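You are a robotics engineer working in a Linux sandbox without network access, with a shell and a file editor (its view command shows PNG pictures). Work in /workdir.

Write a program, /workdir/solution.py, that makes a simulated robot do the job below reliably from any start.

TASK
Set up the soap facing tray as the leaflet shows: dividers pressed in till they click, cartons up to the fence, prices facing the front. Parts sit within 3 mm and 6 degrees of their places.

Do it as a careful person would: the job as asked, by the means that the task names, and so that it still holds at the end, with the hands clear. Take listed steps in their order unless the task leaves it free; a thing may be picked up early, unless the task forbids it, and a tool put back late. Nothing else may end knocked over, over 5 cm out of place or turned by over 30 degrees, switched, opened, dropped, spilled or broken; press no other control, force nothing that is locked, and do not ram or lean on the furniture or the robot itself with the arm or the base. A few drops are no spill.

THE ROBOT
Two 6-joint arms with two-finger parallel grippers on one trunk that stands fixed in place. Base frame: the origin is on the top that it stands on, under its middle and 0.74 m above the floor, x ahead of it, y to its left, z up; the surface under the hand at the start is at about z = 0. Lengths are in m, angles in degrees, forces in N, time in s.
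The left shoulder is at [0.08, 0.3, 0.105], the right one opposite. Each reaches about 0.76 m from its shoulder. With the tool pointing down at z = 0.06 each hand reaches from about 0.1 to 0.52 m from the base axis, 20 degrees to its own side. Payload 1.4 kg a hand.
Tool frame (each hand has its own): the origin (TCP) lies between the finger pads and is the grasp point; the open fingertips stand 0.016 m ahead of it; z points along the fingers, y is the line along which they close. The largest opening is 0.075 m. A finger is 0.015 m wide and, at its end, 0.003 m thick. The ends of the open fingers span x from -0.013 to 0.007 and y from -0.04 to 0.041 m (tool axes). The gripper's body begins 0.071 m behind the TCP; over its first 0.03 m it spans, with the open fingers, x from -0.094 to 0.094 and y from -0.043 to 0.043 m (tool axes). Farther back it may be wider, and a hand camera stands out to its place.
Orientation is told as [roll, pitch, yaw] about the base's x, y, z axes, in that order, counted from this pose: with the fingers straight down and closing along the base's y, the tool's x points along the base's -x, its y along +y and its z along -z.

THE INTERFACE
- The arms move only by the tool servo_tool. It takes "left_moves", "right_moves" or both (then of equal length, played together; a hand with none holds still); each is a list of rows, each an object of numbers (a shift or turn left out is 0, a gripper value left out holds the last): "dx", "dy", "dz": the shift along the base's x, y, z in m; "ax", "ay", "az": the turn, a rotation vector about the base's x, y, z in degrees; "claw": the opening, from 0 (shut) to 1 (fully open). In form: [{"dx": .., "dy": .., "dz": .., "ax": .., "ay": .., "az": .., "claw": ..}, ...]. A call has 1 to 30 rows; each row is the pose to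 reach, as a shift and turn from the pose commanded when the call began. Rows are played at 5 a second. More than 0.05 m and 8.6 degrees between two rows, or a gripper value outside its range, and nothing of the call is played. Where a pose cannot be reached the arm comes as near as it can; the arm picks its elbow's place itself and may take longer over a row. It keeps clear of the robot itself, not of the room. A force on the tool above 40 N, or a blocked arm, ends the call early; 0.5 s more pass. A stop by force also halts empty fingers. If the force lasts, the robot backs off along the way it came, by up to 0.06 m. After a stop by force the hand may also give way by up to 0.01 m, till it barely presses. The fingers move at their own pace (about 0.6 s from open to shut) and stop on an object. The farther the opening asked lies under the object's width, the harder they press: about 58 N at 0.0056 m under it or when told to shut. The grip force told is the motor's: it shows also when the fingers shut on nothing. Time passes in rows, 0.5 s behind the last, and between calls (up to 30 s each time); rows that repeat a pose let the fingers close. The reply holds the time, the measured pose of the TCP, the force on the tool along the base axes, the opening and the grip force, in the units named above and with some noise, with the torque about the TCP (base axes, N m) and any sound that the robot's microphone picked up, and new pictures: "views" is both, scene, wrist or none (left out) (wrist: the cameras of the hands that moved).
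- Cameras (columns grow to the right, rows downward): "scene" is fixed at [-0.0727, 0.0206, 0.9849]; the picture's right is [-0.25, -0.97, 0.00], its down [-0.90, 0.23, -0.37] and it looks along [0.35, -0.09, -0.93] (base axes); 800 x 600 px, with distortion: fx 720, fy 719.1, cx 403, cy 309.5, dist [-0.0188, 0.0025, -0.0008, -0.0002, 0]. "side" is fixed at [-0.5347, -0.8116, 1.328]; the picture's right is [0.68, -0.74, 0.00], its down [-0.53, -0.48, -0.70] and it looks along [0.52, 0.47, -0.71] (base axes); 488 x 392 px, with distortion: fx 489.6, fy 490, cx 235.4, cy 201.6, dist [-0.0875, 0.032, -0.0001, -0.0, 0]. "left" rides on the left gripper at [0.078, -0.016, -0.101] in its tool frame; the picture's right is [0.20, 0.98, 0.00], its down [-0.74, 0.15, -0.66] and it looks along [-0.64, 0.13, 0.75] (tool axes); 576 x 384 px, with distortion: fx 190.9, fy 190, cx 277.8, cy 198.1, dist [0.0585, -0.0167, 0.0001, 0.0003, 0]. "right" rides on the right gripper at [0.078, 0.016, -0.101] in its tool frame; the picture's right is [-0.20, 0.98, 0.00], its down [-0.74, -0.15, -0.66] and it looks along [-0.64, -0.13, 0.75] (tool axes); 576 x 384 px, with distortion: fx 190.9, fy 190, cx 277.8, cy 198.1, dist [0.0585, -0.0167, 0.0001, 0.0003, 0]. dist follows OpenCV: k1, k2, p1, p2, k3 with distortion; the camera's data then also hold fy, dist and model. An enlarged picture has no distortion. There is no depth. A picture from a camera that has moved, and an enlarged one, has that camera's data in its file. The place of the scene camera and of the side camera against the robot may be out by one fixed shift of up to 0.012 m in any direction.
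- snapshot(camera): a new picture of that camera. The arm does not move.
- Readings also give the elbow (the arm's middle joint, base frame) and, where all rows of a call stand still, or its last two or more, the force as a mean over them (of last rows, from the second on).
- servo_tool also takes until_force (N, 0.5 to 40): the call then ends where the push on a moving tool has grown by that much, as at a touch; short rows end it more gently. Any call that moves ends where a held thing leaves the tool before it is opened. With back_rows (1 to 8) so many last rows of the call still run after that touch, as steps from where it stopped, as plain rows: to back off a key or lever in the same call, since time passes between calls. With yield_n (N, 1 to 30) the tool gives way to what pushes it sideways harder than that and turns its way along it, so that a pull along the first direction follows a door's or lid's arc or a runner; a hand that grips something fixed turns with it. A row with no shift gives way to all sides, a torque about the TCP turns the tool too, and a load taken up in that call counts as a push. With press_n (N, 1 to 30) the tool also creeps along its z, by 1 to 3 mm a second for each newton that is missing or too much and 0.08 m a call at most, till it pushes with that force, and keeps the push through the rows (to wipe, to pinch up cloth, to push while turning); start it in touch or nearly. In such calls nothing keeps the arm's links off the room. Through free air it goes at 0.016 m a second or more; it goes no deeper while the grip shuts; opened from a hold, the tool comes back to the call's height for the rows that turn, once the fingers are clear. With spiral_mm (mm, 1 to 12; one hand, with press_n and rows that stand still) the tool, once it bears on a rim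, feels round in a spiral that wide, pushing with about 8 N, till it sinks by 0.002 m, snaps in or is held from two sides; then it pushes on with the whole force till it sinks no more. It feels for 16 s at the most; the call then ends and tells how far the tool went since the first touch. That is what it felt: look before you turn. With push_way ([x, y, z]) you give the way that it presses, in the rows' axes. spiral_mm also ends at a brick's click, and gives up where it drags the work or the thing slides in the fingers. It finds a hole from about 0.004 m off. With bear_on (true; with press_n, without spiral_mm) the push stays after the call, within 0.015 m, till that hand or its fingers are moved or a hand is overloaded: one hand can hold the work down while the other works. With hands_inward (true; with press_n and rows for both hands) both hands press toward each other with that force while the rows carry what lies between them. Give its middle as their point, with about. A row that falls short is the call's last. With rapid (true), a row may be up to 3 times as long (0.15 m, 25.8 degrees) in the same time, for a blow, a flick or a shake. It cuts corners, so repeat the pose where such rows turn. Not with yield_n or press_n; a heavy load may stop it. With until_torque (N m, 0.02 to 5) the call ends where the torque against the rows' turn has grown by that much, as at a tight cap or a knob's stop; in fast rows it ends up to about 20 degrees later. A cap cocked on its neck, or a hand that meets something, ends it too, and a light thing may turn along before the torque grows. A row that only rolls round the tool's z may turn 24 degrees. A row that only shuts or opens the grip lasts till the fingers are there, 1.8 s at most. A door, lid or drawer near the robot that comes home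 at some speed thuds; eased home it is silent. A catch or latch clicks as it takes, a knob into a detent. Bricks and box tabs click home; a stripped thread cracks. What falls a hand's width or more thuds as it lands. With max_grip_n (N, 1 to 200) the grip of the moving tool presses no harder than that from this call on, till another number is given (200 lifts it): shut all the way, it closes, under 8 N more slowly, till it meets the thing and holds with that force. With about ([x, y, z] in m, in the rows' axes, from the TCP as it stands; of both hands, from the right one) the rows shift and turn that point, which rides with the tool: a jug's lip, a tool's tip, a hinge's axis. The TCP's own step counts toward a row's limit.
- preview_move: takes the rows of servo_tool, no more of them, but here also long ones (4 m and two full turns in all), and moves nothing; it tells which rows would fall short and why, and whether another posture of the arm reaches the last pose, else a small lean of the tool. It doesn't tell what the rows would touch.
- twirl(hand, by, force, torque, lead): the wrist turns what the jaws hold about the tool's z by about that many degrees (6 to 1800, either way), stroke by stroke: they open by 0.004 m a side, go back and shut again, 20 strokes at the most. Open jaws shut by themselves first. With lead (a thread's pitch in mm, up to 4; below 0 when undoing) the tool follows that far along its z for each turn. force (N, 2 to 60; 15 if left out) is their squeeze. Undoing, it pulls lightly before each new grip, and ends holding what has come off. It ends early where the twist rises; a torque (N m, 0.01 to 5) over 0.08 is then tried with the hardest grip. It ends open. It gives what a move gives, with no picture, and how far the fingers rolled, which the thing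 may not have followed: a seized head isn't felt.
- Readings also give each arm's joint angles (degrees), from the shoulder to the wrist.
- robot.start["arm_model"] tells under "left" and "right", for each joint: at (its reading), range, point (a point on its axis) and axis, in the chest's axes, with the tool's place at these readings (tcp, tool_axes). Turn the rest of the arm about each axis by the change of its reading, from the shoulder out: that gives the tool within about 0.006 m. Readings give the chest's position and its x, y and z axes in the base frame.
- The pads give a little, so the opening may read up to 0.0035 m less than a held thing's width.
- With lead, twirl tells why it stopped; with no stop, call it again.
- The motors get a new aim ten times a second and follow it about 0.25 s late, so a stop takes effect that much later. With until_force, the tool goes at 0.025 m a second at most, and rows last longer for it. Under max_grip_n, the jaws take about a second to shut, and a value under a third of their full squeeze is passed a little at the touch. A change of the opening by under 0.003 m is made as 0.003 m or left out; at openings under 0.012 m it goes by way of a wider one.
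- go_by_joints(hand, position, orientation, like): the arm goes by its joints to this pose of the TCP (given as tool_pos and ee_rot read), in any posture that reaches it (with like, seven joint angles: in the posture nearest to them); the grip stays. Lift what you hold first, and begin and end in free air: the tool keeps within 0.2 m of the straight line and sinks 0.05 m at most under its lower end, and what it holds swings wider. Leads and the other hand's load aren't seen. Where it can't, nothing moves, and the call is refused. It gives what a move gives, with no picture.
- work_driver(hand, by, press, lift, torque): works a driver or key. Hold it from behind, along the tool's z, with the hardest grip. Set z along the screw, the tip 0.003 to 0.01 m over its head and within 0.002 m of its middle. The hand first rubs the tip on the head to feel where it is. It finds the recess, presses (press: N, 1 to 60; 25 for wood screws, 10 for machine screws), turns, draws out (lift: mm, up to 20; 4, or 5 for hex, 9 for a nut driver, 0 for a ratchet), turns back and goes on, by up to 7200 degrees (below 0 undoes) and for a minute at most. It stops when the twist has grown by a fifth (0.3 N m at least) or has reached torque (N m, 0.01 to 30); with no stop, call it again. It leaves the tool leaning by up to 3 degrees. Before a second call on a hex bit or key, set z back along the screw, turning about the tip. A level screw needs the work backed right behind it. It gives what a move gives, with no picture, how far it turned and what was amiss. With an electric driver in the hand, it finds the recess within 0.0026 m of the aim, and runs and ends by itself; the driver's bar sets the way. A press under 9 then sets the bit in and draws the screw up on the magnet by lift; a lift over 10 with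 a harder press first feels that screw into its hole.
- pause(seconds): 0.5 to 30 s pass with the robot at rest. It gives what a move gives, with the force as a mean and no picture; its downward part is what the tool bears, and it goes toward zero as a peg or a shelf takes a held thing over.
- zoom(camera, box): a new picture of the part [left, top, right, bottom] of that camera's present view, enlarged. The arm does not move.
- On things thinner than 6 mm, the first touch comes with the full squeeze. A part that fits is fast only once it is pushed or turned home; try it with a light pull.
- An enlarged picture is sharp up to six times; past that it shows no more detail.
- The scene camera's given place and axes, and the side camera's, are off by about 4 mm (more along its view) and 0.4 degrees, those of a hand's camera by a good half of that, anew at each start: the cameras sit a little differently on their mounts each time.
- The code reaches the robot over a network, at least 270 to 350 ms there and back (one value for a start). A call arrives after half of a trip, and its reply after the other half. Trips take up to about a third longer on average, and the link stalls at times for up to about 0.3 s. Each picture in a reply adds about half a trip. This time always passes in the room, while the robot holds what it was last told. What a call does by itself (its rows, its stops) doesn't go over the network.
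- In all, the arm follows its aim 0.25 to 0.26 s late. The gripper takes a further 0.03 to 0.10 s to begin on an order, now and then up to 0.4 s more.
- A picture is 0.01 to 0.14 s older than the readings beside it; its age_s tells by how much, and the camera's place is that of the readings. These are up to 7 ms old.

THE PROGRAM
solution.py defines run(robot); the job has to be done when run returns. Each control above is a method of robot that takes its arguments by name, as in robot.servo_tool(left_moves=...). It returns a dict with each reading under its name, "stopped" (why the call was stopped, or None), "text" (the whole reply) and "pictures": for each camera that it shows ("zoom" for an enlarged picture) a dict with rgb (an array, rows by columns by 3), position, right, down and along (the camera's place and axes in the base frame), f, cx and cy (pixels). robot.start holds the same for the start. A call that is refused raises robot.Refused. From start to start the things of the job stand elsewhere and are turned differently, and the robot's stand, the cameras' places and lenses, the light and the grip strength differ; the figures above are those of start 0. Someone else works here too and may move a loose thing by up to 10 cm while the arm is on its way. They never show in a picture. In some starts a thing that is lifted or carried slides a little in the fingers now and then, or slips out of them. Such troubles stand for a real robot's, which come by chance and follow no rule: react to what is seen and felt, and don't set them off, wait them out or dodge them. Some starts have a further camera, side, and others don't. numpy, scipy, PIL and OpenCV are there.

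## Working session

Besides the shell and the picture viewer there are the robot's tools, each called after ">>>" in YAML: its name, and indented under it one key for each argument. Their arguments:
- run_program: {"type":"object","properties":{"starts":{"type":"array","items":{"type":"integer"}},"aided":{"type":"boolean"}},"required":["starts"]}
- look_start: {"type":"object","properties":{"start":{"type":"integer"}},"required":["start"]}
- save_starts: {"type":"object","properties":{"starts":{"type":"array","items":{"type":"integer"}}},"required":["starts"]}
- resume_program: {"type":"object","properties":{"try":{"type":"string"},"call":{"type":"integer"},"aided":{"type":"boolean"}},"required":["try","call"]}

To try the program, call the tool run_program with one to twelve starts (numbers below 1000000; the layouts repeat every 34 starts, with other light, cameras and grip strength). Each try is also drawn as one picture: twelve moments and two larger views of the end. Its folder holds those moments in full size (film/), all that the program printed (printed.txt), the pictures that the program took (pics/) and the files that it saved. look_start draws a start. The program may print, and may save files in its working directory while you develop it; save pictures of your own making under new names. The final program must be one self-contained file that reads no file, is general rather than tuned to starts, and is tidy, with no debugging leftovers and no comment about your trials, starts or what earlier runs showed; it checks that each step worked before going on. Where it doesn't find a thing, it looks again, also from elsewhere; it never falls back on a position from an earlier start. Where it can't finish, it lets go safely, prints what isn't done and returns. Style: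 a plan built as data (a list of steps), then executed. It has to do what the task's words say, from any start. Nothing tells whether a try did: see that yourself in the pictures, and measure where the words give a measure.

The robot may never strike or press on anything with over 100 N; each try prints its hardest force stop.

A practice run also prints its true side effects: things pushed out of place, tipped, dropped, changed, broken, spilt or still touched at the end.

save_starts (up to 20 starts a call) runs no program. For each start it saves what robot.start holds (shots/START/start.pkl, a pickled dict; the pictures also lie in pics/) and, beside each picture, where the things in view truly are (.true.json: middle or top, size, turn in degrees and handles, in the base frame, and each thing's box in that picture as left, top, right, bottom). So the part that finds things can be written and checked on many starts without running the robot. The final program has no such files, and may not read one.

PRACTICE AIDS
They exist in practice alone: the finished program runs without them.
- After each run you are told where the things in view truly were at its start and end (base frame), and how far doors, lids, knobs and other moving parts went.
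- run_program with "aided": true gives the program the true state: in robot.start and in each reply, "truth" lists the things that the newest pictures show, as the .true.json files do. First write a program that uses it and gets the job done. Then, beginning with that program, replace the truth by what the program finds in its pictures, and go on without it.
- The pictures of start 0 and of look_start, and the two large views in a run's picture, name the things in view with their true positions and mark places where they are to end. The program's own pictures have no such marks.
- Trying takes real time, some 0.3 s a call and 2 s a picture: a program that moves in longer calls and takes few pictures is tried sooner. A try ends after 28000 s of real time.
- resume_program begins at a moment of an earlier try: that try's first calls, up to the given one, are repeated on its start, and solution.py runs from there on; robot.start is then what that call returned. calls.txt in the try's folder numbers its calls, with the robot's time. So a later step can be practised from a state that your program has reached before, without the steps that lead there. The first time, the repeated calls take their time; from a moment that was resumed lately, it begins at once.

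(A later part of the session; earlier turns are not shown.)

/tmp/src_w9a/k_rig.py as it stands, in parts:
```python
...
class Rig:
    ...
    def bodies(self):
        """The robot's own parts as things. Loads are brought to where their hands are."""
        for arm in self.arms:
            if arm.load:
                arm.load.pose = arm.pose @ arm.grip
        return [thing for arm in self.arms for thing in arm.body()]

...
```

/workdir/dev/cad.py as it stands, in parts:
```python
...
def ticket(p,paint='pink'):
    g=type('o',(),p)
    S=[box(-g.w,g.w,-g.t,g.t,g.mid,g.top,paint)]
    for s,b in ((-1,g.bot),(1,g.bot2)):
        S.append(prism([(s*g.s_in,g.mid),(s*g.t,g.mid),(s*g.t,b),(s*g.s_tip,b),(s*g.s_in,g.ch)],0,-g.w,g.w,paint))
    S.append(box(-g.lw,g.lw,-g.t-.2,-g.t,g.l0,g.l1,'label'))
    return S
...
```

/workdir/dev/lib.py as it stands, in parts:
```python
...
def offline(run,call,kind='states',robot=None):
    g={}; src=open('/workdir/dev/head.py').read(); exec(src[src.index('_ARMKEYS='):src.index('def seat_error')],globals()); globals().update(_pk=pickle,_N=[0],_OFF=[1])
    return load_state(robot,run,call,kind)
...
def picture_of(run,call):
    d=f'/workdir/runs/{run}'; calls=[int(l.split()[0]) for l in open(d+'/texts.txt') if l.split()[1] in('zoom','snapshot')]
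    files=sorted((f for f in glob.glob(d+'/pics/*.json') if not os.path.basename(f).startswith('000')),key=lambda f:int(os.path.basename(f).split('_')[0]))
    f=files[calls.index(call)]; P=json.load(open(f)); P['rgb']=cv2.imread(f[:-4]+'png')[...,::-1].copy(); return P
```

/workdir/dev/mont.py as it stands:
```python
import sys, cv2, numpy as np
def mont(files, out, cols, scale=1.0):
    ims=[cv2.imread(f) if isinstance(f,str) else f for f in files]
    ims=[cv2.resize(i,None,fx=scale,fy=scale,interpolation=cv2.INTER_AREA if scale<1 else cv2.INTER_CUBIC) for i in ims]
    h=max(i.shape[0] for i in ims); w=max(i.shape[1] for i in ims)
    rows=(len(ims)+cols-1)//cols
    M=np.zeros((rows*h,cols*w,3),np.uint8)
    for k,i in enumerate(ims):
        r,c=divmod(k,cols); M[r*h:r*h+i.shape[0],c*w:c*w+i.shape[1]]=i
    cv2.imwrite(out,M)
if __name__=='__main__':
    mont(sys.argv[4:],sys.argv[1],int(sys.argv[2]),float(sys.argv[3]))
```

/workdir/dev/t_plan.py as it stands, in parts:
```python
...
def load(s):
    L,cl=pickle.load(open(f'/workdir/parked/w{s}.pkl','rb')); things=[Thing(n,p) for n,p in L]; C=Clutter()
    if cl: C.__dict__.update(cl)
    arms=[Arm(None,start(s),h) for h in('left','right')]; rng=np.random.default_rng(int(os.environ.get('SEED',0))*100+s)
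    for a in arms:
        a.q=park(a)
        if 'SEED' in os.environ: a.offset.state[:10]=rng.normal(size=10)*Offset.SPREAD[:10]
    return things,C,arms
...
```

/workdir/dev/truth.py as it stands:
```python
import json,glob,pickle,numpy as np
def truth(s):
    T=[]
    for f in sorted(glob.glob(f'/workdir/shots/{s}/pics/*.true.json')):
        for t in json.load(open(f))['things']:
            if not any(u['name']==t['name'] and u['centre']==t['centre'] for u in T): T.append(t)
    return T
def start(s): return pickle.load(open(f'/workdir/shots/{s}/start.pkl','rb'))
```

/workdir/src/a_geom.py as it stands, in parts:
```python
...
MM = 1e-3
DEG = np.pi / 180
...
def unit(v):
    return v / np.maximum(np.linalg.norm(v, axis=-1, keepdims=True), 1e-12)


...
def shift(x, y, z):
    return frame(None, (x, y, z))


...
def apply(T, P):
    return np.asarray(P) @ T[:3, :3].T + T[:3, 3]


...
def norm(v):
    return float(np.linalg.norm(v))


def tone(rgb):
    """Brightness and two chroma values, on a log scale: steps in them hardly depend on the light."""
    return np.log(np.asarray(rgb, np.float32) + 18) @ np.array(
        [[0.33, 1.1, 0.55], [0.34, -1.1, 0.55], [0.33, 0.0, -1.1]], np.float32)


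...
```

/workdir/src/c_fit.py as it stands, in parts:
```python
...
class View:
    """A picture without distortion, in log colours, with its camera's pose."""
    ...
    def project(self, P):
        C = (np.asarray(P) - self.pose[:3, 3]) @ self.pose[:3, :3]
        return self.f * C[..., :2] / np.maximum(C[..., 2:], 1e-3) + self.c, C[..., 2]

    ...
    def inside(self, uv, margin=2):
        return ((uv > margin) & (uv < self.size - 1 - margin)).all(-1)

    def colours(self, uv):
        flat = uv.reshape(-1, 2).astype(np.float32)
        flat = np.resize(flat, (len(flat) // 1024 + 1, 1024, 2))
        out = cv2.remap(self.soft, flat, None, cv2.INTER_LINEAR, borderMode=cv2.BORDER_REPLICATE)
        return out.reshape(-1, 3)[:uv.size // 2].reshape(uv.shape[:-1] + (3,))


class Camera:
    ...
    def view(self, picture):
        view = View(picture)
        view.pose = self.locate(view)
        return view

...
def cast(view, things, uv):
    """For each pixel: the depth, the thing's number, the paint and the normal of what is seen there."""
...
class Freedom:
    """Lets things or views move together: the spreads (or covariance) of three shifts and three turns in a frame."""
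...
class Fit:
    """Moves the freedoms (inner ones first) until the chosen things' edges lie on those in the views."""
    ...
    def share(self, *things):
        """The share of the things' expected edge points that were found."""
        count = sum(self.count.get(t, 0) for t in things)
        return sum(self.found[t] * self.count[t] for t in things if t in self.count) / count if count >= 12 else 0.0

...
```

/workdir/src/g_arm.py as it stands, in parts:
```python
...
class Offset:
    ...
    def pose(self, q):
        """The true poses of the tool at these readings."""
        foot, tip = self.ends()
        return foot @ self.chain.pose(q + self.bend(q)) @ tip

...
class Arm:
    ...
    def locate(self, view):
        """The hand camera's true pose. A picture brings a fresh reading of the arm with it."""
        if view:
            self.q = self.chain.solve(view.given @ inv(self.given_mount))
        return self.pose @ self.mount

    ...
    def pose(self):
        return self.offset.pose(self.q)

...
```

```bash
cd /workdir && cat > dev/t_label.py <<'EOF'
from fake import *
def busy(view, around, ticket):
    towards = unit(view.pose[:3, 3] - ticket.place) @ ticket.pose[:3, 1]
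    if abs(towards) < 0.25: return None
    spots = np.mgrid[-15:15.1:1.5, :1, -7:7.1:1].transpose(1,2,3,0)[:,0] * MM + 5.3 * MM * np.sign(towards) * Y
    uv = view.project(apply(ticket.pose, spots))[0]
    seen = (cast(view, [ticket] + around, uv.reshape(-1, 2))[1] == 0).reshape(uv.shape[:2]) & view.inside(uv)
    if seen.mean()<.3: return None
    t = tone(view.colours(uv)); both=seen[1:]&seen[:-1]
    d=np.abs(np.diff(t[...,0],axis=0))[both]
    lo=t[:,:7,0][seen[:,:7]].mean()-t[:,8:,0][seen[:,8:]].mean() if min(seen[:,:7].mean(),seen[:,8:].mean())>.5 else np.nan
    return towards, d.mean(), np.percentile(d,70), norm(uv[1,0]-uv[0,0])/1.5, norm(uv[0,1]-uv[0,0]), seen.mean(), lo, uv
out=[]; ims={0:[],1:[]}
for run in sys.argv[1:]:
    for f in sorted(glob.glob(f'/workdir/runs/{run}/cases/*.pkl')):
        call=int(os.path.basename(f)[:-4])
        if not os.path.exists(f'/workdir/runs/{run}/cases/{call}.truth') or call<330: continue
        J=offline(run,call,'cases',robot=Replay); arm=J.arms[J.S['arm']]
        T=[t for t in J.world.things if t.kind=='ticket' and not t.astray and norm(t.place-arm.pose[:3,3])<.2]
        if not T: continue
        try: v=View(picture_of(run,call))
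        except ValueError: continue
        v.pose=arm.locate(v); B=J.bodies()
        for t in T:
            around=[u for u in J.world.things if u is not t]+B
            if not v.inside(v.project(t.place)[0]): continue
            fit=Fit([v],around+[t],[t],[Freedom([t],shift(*t.place),[2*MM]*3+[2*DEG]*3)],6)
            r=busy(v,around,t)
            if r and fit.share(t)>.4:
                out.append((*r[:-1],call)); c=r[-1].mean((0,1)).astype(int); im=cv2.copyMakeBorder(v.rgb[...,::-1],70,70,70,70,0)[max(c[1],0):c[1]+140,max(c[0],0):c[0]+140].copy()
                if im.shape==(140,140,3): cv2.putText(im,f'{r[2]:.2f} {r[0]:.1f}',(2,14),0,.5,(0,0,255),2); ims[int(r[0]>0)].append((r[2],im))
pickle.dump((out,ims),open(f'/tmp/label_{sys.argv[1]}.pkl','wb'))
EOF
cd dev; export OMP_NUM_THREADS=1; time (python t_label.py 021_start1 015_start0 018_start7 & python t_label.py 016_start8 018_start5 016_start7; wait); cat > /tmp/t.py <<'EOF'
import sys; sys.path.insert(0,'/workdir/dev')
from lib import *
out=[];ims={0:[],1:[]}
for f in glob.glob('/tmp/label_*.pkl'):
    o,i=pickle.load(open(f,'rb')); out+=o; ims[0]+=i[0]; ims[1]+=i[1]
A=np.array(out)
for name,m in(('label',A[:,0]<0),('plain',A[:,0]>0)):
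    print(name,m.sum(),'mean',np.percentile(A[m,1],[0,3,10,50,90,97,100]),'p70',np.percentile(A[m,2],[0,3,10,50,90,97,100]),'res',np.percentile(A[m,3],[0,10,50]),np.percentile(A[m,4],[0,10,50]),'lower-upper',np.nanpercentile(A[m,6],[0,10,50,90,97,100]))
for k in ims: ims[k].sort(key=lambda r:r[0])
mont([i for _,i in ims[0][:24]+ims[0][24::12][:12]+ims[1][::-1][:24]+ims[1][:12]],'/workdir/v/a.png',12,1.0)
EOF
python /tmp/t.py
```

```text
label 139 mean [0.15 0.19 0.25 0.39 0.5  0.51 0.57] p70 [0.22 0.26 0.32 0.55 0.75 0.85 0.95] res [1.29 1.71 2.63] [0.77 1.24 1.78] lower-upper [-0.59 -0.46 -0.41 -0.24 -0.17 -0.14]
real	0m14.446s
user	0m20.515s
sys	0m1.198s
Traceback (most recent call last):
  File "/tmp/t.py", line 8, in <module>
    print(name,m.sum(),'mean',np.percentile(A[m,1],[0,3,10,50,90,97,100]),'p70',np.percentile(A[m,2],[0,3,10,50,90,97,100]),'res',np.percentile(A[m,3],[0,10,50]),np.percentile(A[m,4],[0,10,50]),'lower-upper',np.nanpercentile(A[m,6],[0,10,50,90,97,100]))
                              ~~~~~~~~~~~~~^^^^^^^^^^^^^^^^^^^^^^^^^^^^^^
IndexError: index -1 is out of bounds for axis 0 with size 0
```

View /workdir/v/a.png

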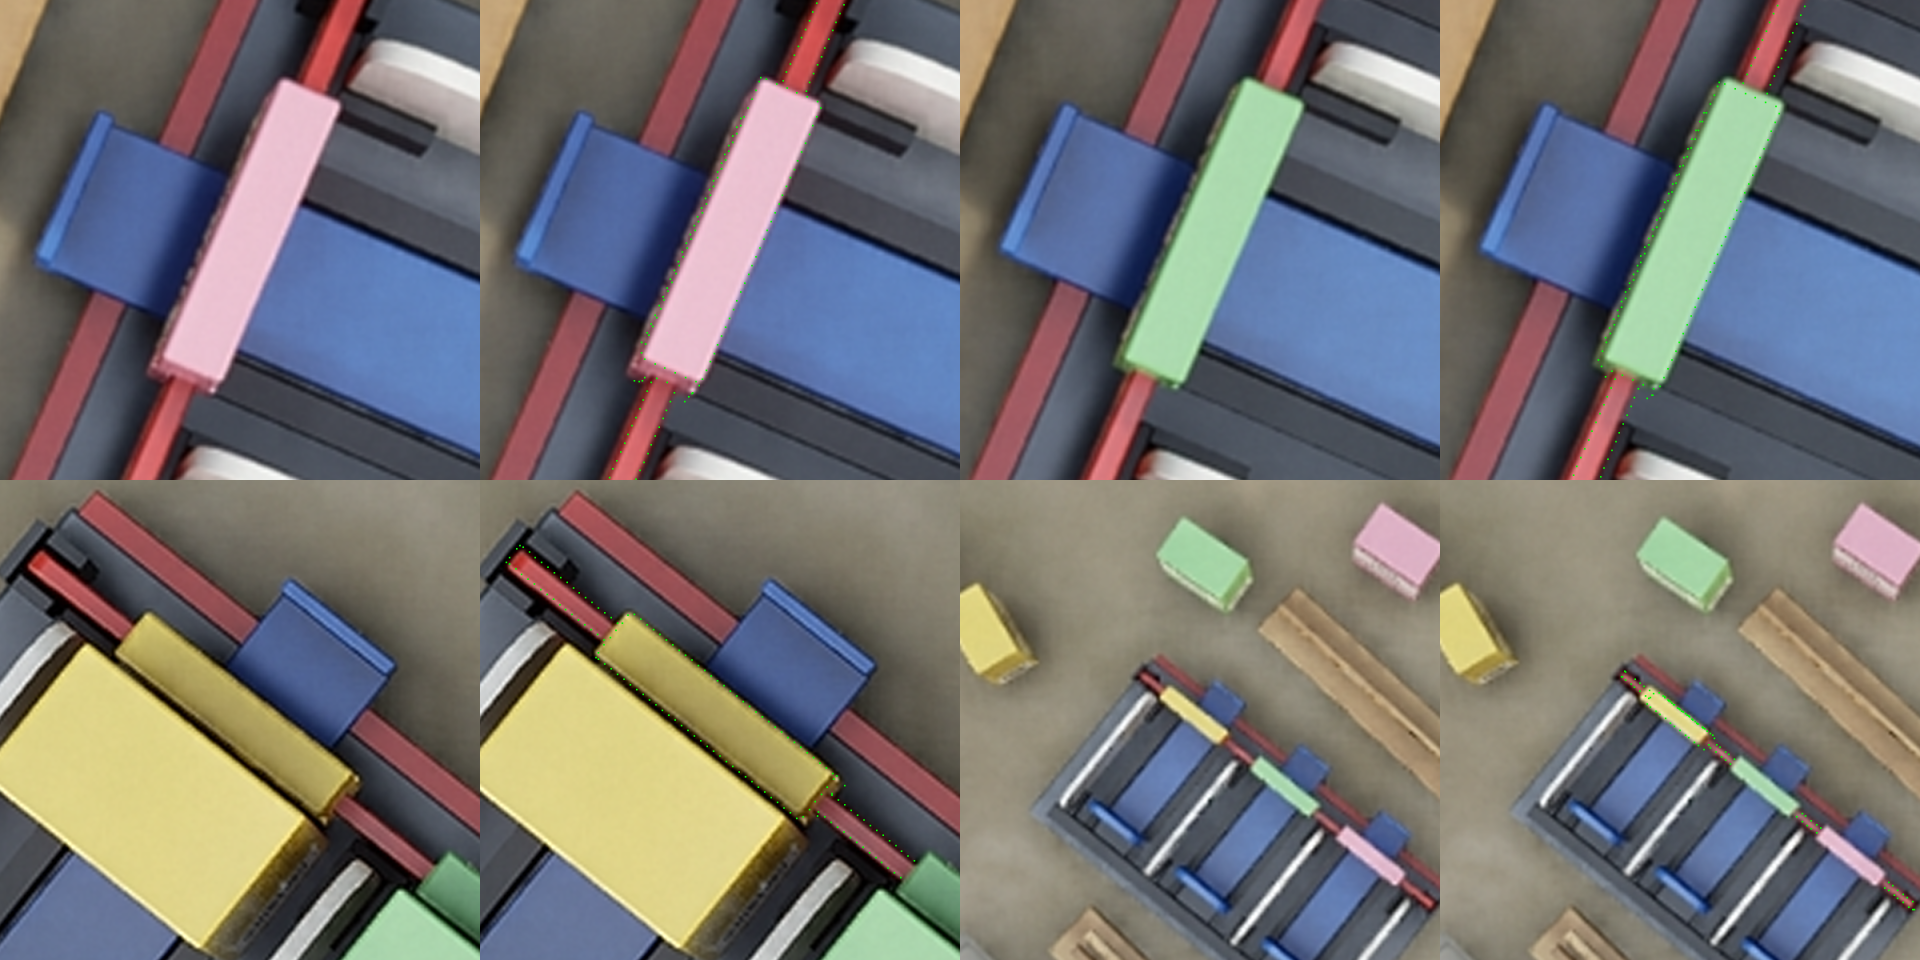

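```bash
cd /workdir; wc -l src/*.py; cat src/f_world.py
```

```text
   163 src/a_geom.py
   113 src/b_models.py
   343 src/c_fit.py
    94 src/d_kin.py
   263 src/e_find.py
   311 src/f_world.py
   254 src/g_arm.py
   135 src/h_room.py
   344 src/i_plan.py
    11 src/j_job0.py
   250 src/k_rig.py
   322 src/l_skill.py
   128 src/m_job.py
  2731 total

# ---------------------------------------------------------------- where everything is

def resting(name, *turns):
    """Poses on the table, one for each of the given turns."""
    return [moved(T, -Z * apply(T, SHAPES[name].corners)[:, 2].min()) for T in turns]


def flat_freedom(things, shift_by, turn_by, lift=0.0, tilt=0.0):
    return Freedom(things, frame(None, things[0].place), (shift_by, shift_by, lift, tilt, tilt, turn_by))


def joined(*parts):
    return Shape([Solid(apply(pose, s.corners) / MM, s.paint) for name, pose in parts for s in SHAPES[name].solids])


UPRIGHT, ON_BACK, ON_FACE = np.eye(4), turn(X, -np.pi / 2), turn(X, np.pi / 2)
HALF_TURNS = [turn(axis, np.pi) for axis in (Z, X, Y)]
SIX_SIDES = [UPRIGHT, ON_BACK, ON_FACE, turn(Y, -np.pi / 2), turn(Y, np.pi / 2), HALF_TURNS[1]]

# What comes as one: its name, the paint to look for, that paint's area from above, and its members.
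GROUPS = [
    ("tray", "plate", 0.03, [("tray", UPRIGHT)]),
    ("stand", "red", 0.002, [("stand", UPRIGHT), ("fence", shift(0, 0, 0.0225))]),
    ("rack", "wood", 0.015, [("rack", UPRIGHT)] + [("divider", shift(x * MM, 0, 0.033)) for x in RACK_SLOTS]),
    ("rail", "wood", 0.006, [("rail", UPRIGHT)])]

# The parts by paint: name, how many, and how they lie if they come loose.
LOOSE = {
    "blue": [("sled", 3, [UPRIGHT])], "white": [("divider", 4, [])], "red": [("fence", 1, [])],
    **{paint: [(f"{paint} carton", 2, [UPRIGHT]), (f"{paint} ticket", 1, [ON_BACK])] for paint in LANES}}
# The slots that take a part: the holder, and the part's middle there (mm).
SLOTS = {"divider": [("tray", (x, 3.4, 33)) for x in SOCKETS] + [("rack", (x, 0, 33)) for x in RACK_SLOTS],
         "fence": [("stand", (0, 0, 22.5))]}
# The turns after which a part has nearly the same outline, but is another way round.
MISTAKABLE = {"divider": HALF_TURNS[1:2], "fence": [], "carton": HALF_TURNS[1:2], "sled": [], "ticket": HALF_TURNS}
ASTRAY_DOUBT = np.array([3 * MM] * 3 + [5 * DEG] * 3)
TURN_DOUBT = {"tray": 0.02, "stand": 0.02, "rail": 0.02, "rack": 0.03, "fence": 0.03, "sled": 0.05, "divider": 0.05}


def empty_slots(name, things):
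    """The poses that a part can have in empty slots, each with its holder."""
    slots = [(holder.pose @ shift(*np.array(at) * MM), holder) for owner, at in SLOTS.get(name, ()) for holder in things if holder.name == owner]
    return [(pose, holder) for pose, holder in slots if all(norm(t.place - pose[:3, 3]) > 0.015 for t in things if t.name == name)]


def paint_share(view, table, around, thing):
    """The share of the thing's upper faces that shows in its paint, of what should show. `table` is the table's tone."""
    paint, uv = thing.shape.solids[0].paint, view.project(thing.corners)[0]
    uv = pixel_grid(uv.min(0), uv.max(0), 2)
    _, owner, paints, normal = cast(view, [thing] + around, uv)
    uv = uv[(owner == 0) & (paints == PAINT_NUMBER[paint]) & (normal[:, 2] > 0.7) & view.inside(uv)]
    return (Survey.classify(tone(view.colours(uv))[None] - table)[paint] > 0.4).mean() if len(uv) > 20 else 0.0


def turn_price_up(view, ticket):
    """Turns a ticket whose label shows so that the heavy print of the price lies in the label's lower half."""
    spots = np.mgrid[-11:11.1:0.5, -5.4:-5:1, 1:6.1:0.5].reshape(3, -1).T * MM
    upper, lower = (view.colours(view.project(apply(ticket.pose, spots * (1, 1, s)))[0]).mean() for s in (1, -1))
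    if unit(ticket.place - view.pose[:3, 3]) @ ticket.pose[:3, 1] > 0.5 and lower > upper:
        ticket.pose = ticket.pose @ HALF_TURNS[2]


def best_fit(view, around, part, spread):
    """Fits a part, free to shift and turn, in each way round that it might be mistaken for. Earlier pictures keep their vote.

    Gives the share of its edges that show."""
    results = []
    for flip in [UPRIGHT] + MISTAKABLE[part.kind]:
        trial = Thing(part.name, part.pose @ flip)
        for scale in (1, 0.4):
            fit = Fit([view], around + [trial], [trial], [Freedom([trial], shift(*apply(trial.pose, trial.shape.middle)), scale * spread)], 6)
        share = fit.share(trial) * min(1.0, fit.count.get(trial, 0) / 60) + 0.02 + 0.03 * (trial.pose[2, 2] > 0.9)
        results.append((share + part.lead * (flip is UPRIGHT), len(results), share, trial.pose))
    trace('   flips', part.name, round(part.lead, 2), np.round([r[2] for r in results], 2))  #DBG
    vote, k, share, part.pose = max(results)
    part.lead = min(0.2, vote - max((other[0] for other in results if other[1] != k), default=0))
    if part.kind == "ticket":
        turn_price_up(view, part)
    return share


class World:
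    """The things on the table, as the cameras show them."""

    def __init__(self):
        self.things, self.groups, self.suspects = [], {group[0]: group for group in GROUPS}, set()
        self.fast, self.unseen, self.forgotten, self.backdrop = [], [], [], {}

    def named(self, name):
        return [t for t in self.things if t.name == name]

    def riders(self, holder):
        """The parts that stand in a tray, rack or stand."""
        def stands_in(part):
            local = apply(inv(holder.pose), part.place)
            return (np.abs(local[:2]) < holder.shape.hi[:2]).all() and local[2] < 0.056

        return [t for t in self.things if holder.name in self.groups and t.name not in (*self.groups, "leaflet") and stands_in(t)]

    def seated(self):
        return [t for tray in self.named("tray") for t in self.riders(tray)]

    def is_fast(self, thing):
        """Whether this is a divider in a socket that has clicked."""
        return thing.kind == "divider" and any(norm((tray.pose @ seat)[:3, 3] - thing.place) < 0.01 for tray in self.named("tray") for seat in self.fast)

    def forget(self, thing):
        """Gives up the place of a thing. A holder will be looked for with what stood in it."""
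        lost = [thing] + self.riders(thing)
        if thing.name in self.groups:
            self.groups[thing.name] = *self.groups[thing.name][:3], [(t.name, inv(thing.pose) @ t.pose) for t in lost]
        self.things, self.forgotten = [t for t in self.things if t not in lost], self.forgotten + lost

    def review(self, camera, view, blockers, held):
        """Checks each thing against a view, and forgets those that are gone.

        What is on the tray, and what seems to have moved, is looked at closely."""
        seated = [t for t in self.seated() if t not in held and not self.is_fast(t)]
        close = {*self.suspects, *seated, *(self.named("tray") if seated else ())}
        self.unseen = []
        for thing in sorted(self.things, key=lambda t: t.name not in self.groups):
            if thing not in self.things or thing in held or thing.name == "leaflet" or self.is_fast(thing):
                continue
            if thing in close or not self.is_steady(view, thing, blockers):
                thing.doubt = max(0.4 * MM if thing in seated else 1.6 * MM, thing.astray * 2 * MM)
                if not self.is_there(camera, thing, blockers):
                    trace('FORGET', thing.name)  #DBG
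                    self.forget(thing)
                    self.unseen += [thing] * (thing in seated and not thing.astray)
        self.suspects = set()

    def is_there(self, camera, thing, blockers):
        """Fits a thing, with what stands in it, near its known place. The farther off it is found, the better it has to fit."""
        group = {t: t.pose for t in [thing] + self.riders(thing)}
        least = 0.25 if thing.kind in ("sled", "fence") and not thing.astray and thing in self.seated() else 0.42
        for doubt in (1, 3):
            share = self.inspect(camera, list(group), blockers, doubt)
            trace('   inspect' if thing in self.suspects or doubt > 1 else '   seated', thing.name, share and round(share, 2), np.round(gap(group[thing], thing.pose)[[0, 1, 5]] * 1000, 1), seat_error(self, thing))  #DBG
            if share is not None and share > min(0.57, least + 40 * norm(thing.place - group[thing][:3, 3])):
                return True
            for t, pose in group.items():
                t.pose = pose
            if share is None:
                return True
        return False

    def is_steady(self, view, thing, blockers):
        """Whether a view shows the thing at its place, or at least nothing against that."""
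        fit = Fit([view], self.things + blockers, [thing], [flat_freedom([thing], 0.0015, 0.015)], pitch=2.5)
        fit.undo()
        trace('   review', thing.name, round(fit.share(thing), 2), fit.count.get(thing, 0), np.round(fit.freedoms[0].change[:2] * 1000, 1)) if not fit.share(thing) > 0.5 else 0  #DBG
        return fit.count.get(thing, 0) < 25 or (fit.share(thing) > 0.45 and norm(fit.freedoms[0].change[:2]) < 0.003)

    def is_complete(self):
        return all(self.named(name) for name in (*self.groups, "leaflet")) and all(paint in self.backdrop and not self.missing(paint) for paint in LOOSE)

    def inspect(self, camera, things, blockers, doubt=1.0):
        """Fits things that move as one to an enlarged picture; gives the share of their edges that it shows, or None if they are hidden."""
        view, first = camera.close_up(corners_of(things)), things[0]
        around = [t for t in self.things if t not in things] + blockers
        fit = Fit([view], around + things, things, [flat_freedom(things, 0.003 * doubt, TURN_DOUBT.get(first.kind, 0.1))], round(8 * doubt))
        if first.kind == "ticket" and first.pose[2, 1] < -0.7:
            turn_price_up(view, first)
        return fit.share(*things) if sum(fit.count.values()) >= 30 else None

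    def find_leaflet(self, survey, blockers):
        """Finds the leaflet, which faces the robot, by its coloured drawings and then by its outline, in light or in shade."""
        shape, stack = joined(("leaflet", UPRIGHT)), survey.evidence(1.0)
        shape.middle = np.array([0.106, 0.016, 0.033])
        found = [survey.match(shape, "green", [UPRIGHT], seed, stack, np.arange(-93, -86, 3) * DEG, 0.02)
                 for seed in survey.seeds("green", 0.0005, 14)]
        pose, agree = max(found, key=lambda f: f[1], default=(None, 0))
        if agree > 0.3:
            sheets = [Thing("sheet", pose, sheet) for sheet in SHEETS]
            scores = [Fit([survey.view], self.things + blockers + [t], [t], [flat_freedom([t], 0.008, 0.04)], 8).score for t in sheets]
            trace('leaflet', round(agree, 2), np.round(scores))  #DBG
            self.things.append(Thing("leaflet", sheets[np.argmax(scores)].pose))
            survey.claim(self.things[-1])

    def find_group(self, camera, survey, blockers, name, paint, area, members):
        shape, stack, found = joined(*members), survey.evidence(1.0), []
        for seed in survey.seeds(paint, area, 6):
            pose, agree = survey.match(shape, paint, [UPRIGHT], seed, stack, np.arange(-np.pi, 0, 6 * DEG))
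            for flip in ((0, np.pi) if name == "tray" else (0,)) if agree > 0.15 else ():
                things = [Thing(n, pose @ turn(Z, flip) @ T) for n, T in members]
                fit = Fit([survey.view], self.things + things + blockers, things, [flat_freedom(things, 0.005, 0.04)], 8)
                found.append((agree + 0.7 * max(fit.share(t) for t in things[:2]), len(found), agree, things))
        found = sorted(found, reverse=True)[:3]
        found = [(agree + (self.inspect(camera, things, blockers) or 0), k, agree, things)
                 for score, k, agree, things in found if score > max(0.4, found[0][0] - 0.3)]
        trace(name, np.round([f[0] for f in found], 2))  #DBG
        SCORES.append((name, sorted([f[0] for f in found])[::-1][:1]))  #DBG
        if found and max(found)[0] > (0.55 if name == "rail" else 0.7):
            self.things += max(found)[3]
            for thing in max(found)[3]:
                survey.claim(thing)

    def find_loose(self, camera, survey, blockers, paint):
        """Adds the best match of a missing part that lies on the table as usual; tells whether there was one."""
        stack, found = survey.evidence(0.6), []
        for seed in survey.seeds(paint, 0.001, 8):
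            for name, usual in self.missing(paint):
                for rest in resting(name, *usual):
                    for half in (0, np.pi) if name == "sled" else (0,):
                        turns = half + np.arange(0, np.pi, 12 * DEG)
                        pose, agree = survey.match(SHAPES[name], paint, [rest], seed, stack, turns)
                        if agree > 0.15:
                            thing = Thing(name, pose)
                            fit = Fit([survey.view], self.things + [thing] + blockers, [thing], [flat_freedom([thing], 0.003, 0.1)], 6)
                            found.append((agree + 0.7 * fit.share(thing), len(found), agree, thing))
        found = sorted(found, reverse=True)[:4]
        trace(paint, [(f[3].kind, round(f[0], 2)) for f in found])  #DBG
        found = [(0.6 * agree + (self.inspect(camera, [thing], blockers) or 0), k, agree, thing)
                 for score, k, agree, thing in found if score > max(0.4, found[0][0] - 0.3)]
        trace('   ', [(f[3].kind, round(f[0], 2), round(f[2], 2)) for f in found])  #DBG
        if not found or max(found)[0] < 0.75:
            return False
        SCORES.append((max(found)[3].name, [max(found)[0]]))  #DBG
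        self.things.append(max(found)[3])
        survey.claim(self.things[-1])
        return True

    def distrust(self, part):
        """How much less a match counts for each time that such a part was wrongly taken to be there."""
        return 0.07 * sum(t.astray and t.name == part.name and norm(t.place - part.place) < 0.025 for t in self.forgotten)

    def find_slotted(self, camera, blockers, name):
        """Adds a missing part if it has fallen into a slot; tells whether it has."""
        for pose, holder in empty_slots(name, self.things):
            part = Thing(name, pose)
            share = best_fit(camera.close_up(holder.corners), self.things + blockers, part, 0.6 * ASTRAY_DOUBT)
            trace('slot', holder.name, round(share, 2), np.round(gap(pose, part.pose) * 1000, 1))  #DBG
            if share - self.distrust(part) > 0.68 and norm(part.place - pose[:3, 3]) < 0.012:
                part.astray = True
                self.things.append(part)
                return True
        return False

    def find_astray(self, camera, survey, blockers, paint):
        """Adds a missing part that lies anyhow, if a patch of its paint turns out to be one; tells whether one did.

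        The part has to cover paint that no known thing explains."""
        view, around, relief = survey.view, self.things + blockers, Relief(self.things)
        seen, against = survey.unexplained(paint, around)
        if camera.name == "scene":
            seen = seen * (1 - self.backdrop.get(paint, 0))
        seen, size = np.clip((seen - 0.2) / 0.65, 0, 1), 0.001 * view.f / view.pose[2, 3]
        if paint in LANES:
            near = cv2.dilate(cv2.GaussianBlur(seen, (0, 0), 2 * size), np.ones((int(40 * size) | 1,) * 2, np.uint8))
            seen = np.minimum(seen + near * survey.unexplained("white", around)[0], 1)
            seen = cv2.morphologyEx(seen, cv2.MORPH_CLOSE, np.ones((int(12 * size) | 1,) * 2, np.uint8))

        def worth(part):
            share = best_fit(camera.close_up(part.corners, 6), around, part, ASTRAY_DOUBT)
            covered = seen[outline(view, part)]
            return share - self.distrust(part) - 2 * max(0, 0.35 - covered.sum() / max(covered.size, 1))

        dense = cv2.GaussianBlur(seen, (0, 0), (12 if paint in LANES else 25) * size)
        for _ in range(5):
            _, peak, _, seed = cv2.minMaxLoc(dense)
            cv2.circle(dense, seed, int(60 * size), 0, -1)
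            found = sorted(((score / size ** 2, Thing(name, pose)) for name, _ in self.missing(paint) if peak > 0.06
                            for score, pose in likely_poses(view, seen - against, relief, name, seed)), key=lambda f: -f[0])
            fits = [(worth(part) + 0.3 * (score / found[0][0] - 1), k, part)
                    for k, (score, part) in enumerate(found[:10]) if score > max(130, 0.55 * found[0][0])]
            trace('astray', paint, seed, round(peak, 2), [round(f[0]) for f in found[:4]], [(round(float(f[0]), 2), f[2].kind, np.round(f[2].place * 1000).tolist(), np.round(f[2].pose[2, :3], 1).tolist()) for f in sorted(fits, reverse=True)[:3]])  #DBG
            if fits and max(fits)[0] > 0.52:
                part = max(fits)[2]
                relief.settle(part, view.pose[:3, 3])
                part.astray, part.doubt = True, 3 * MM
                self.things.append(part)
                survey.claim(part)
                return True
        return False

    def missing(self, paint):
        return [(name, usual) for name, count, usual in LOOSE[paint] if len(self.named(name)) < count]

    def restore(self, test):
        """Takes back parts that could not be made out in the tray, if they have not turned up elsewhere and pass a test."""
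        for part in self.unseen:
            wanted = part not in self.things and any(name == part.name for paint in LOOSE for name, _ in self.missing(paint))
            room = clearances(apply(part.pose, part_skin(part.name)), [t for t in self.things if t.astray], 0.01).min()
            if wanted and room > -4 * MM and test(part):
                trace('RESTORE', part.name)  #DBG
                self.things.append(part)

    def search(self, camera, view, blockers):
        """Looks in a camera's view for whatever has no known place."""
        survey = Survey(view, blockers + self.things + self.unseen)
        if not self.named("leaflet"):
            self.find_leaflet(survey, blockers)
        for group in self.groups.values():
            if not self.named(group[0]):
                self.find_group(camera, survey, blockers, *group)
        for paint in (paint for paint in LOOSE if paint not in self.backdrop or camera.name != "scene"):
            while self.missing(paint) and self.find_loose(camera, survey, blockers, paint):
                pass
        for name in (name for paint in LOOSE for name, _ in self.missing(paint) if all(part.name != name for part in self.unseen)):
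            self.find_slotted(camera, blockers, name)
        for paint in sorted(LOOSE, key=lambda paint: sum(part.name in dict(self.missing(paint)) for part in self.unseen) >= len(self.missing(paint))):
            while self.missing(paint) and self.find_astray(camera, survey, blockers, paint):
                self.restore(lambda part: self.is_there(camera, part, blockers))
        self.restore(lambda part: True)
        return survey

    def note_backdrop(self, survey):
        """What shows of a paint when all its parts have first been found is no part of the kit."""
        for paint in (paint for paint in LOOSE if paint not in self.backdrop and not self.missing(paint)):
            self.backdrop[paint] = cv2.dilate(survey.maps[paint] * survey.open, np.ones((3, 3), np.uint8)).clip(0, 1)
```

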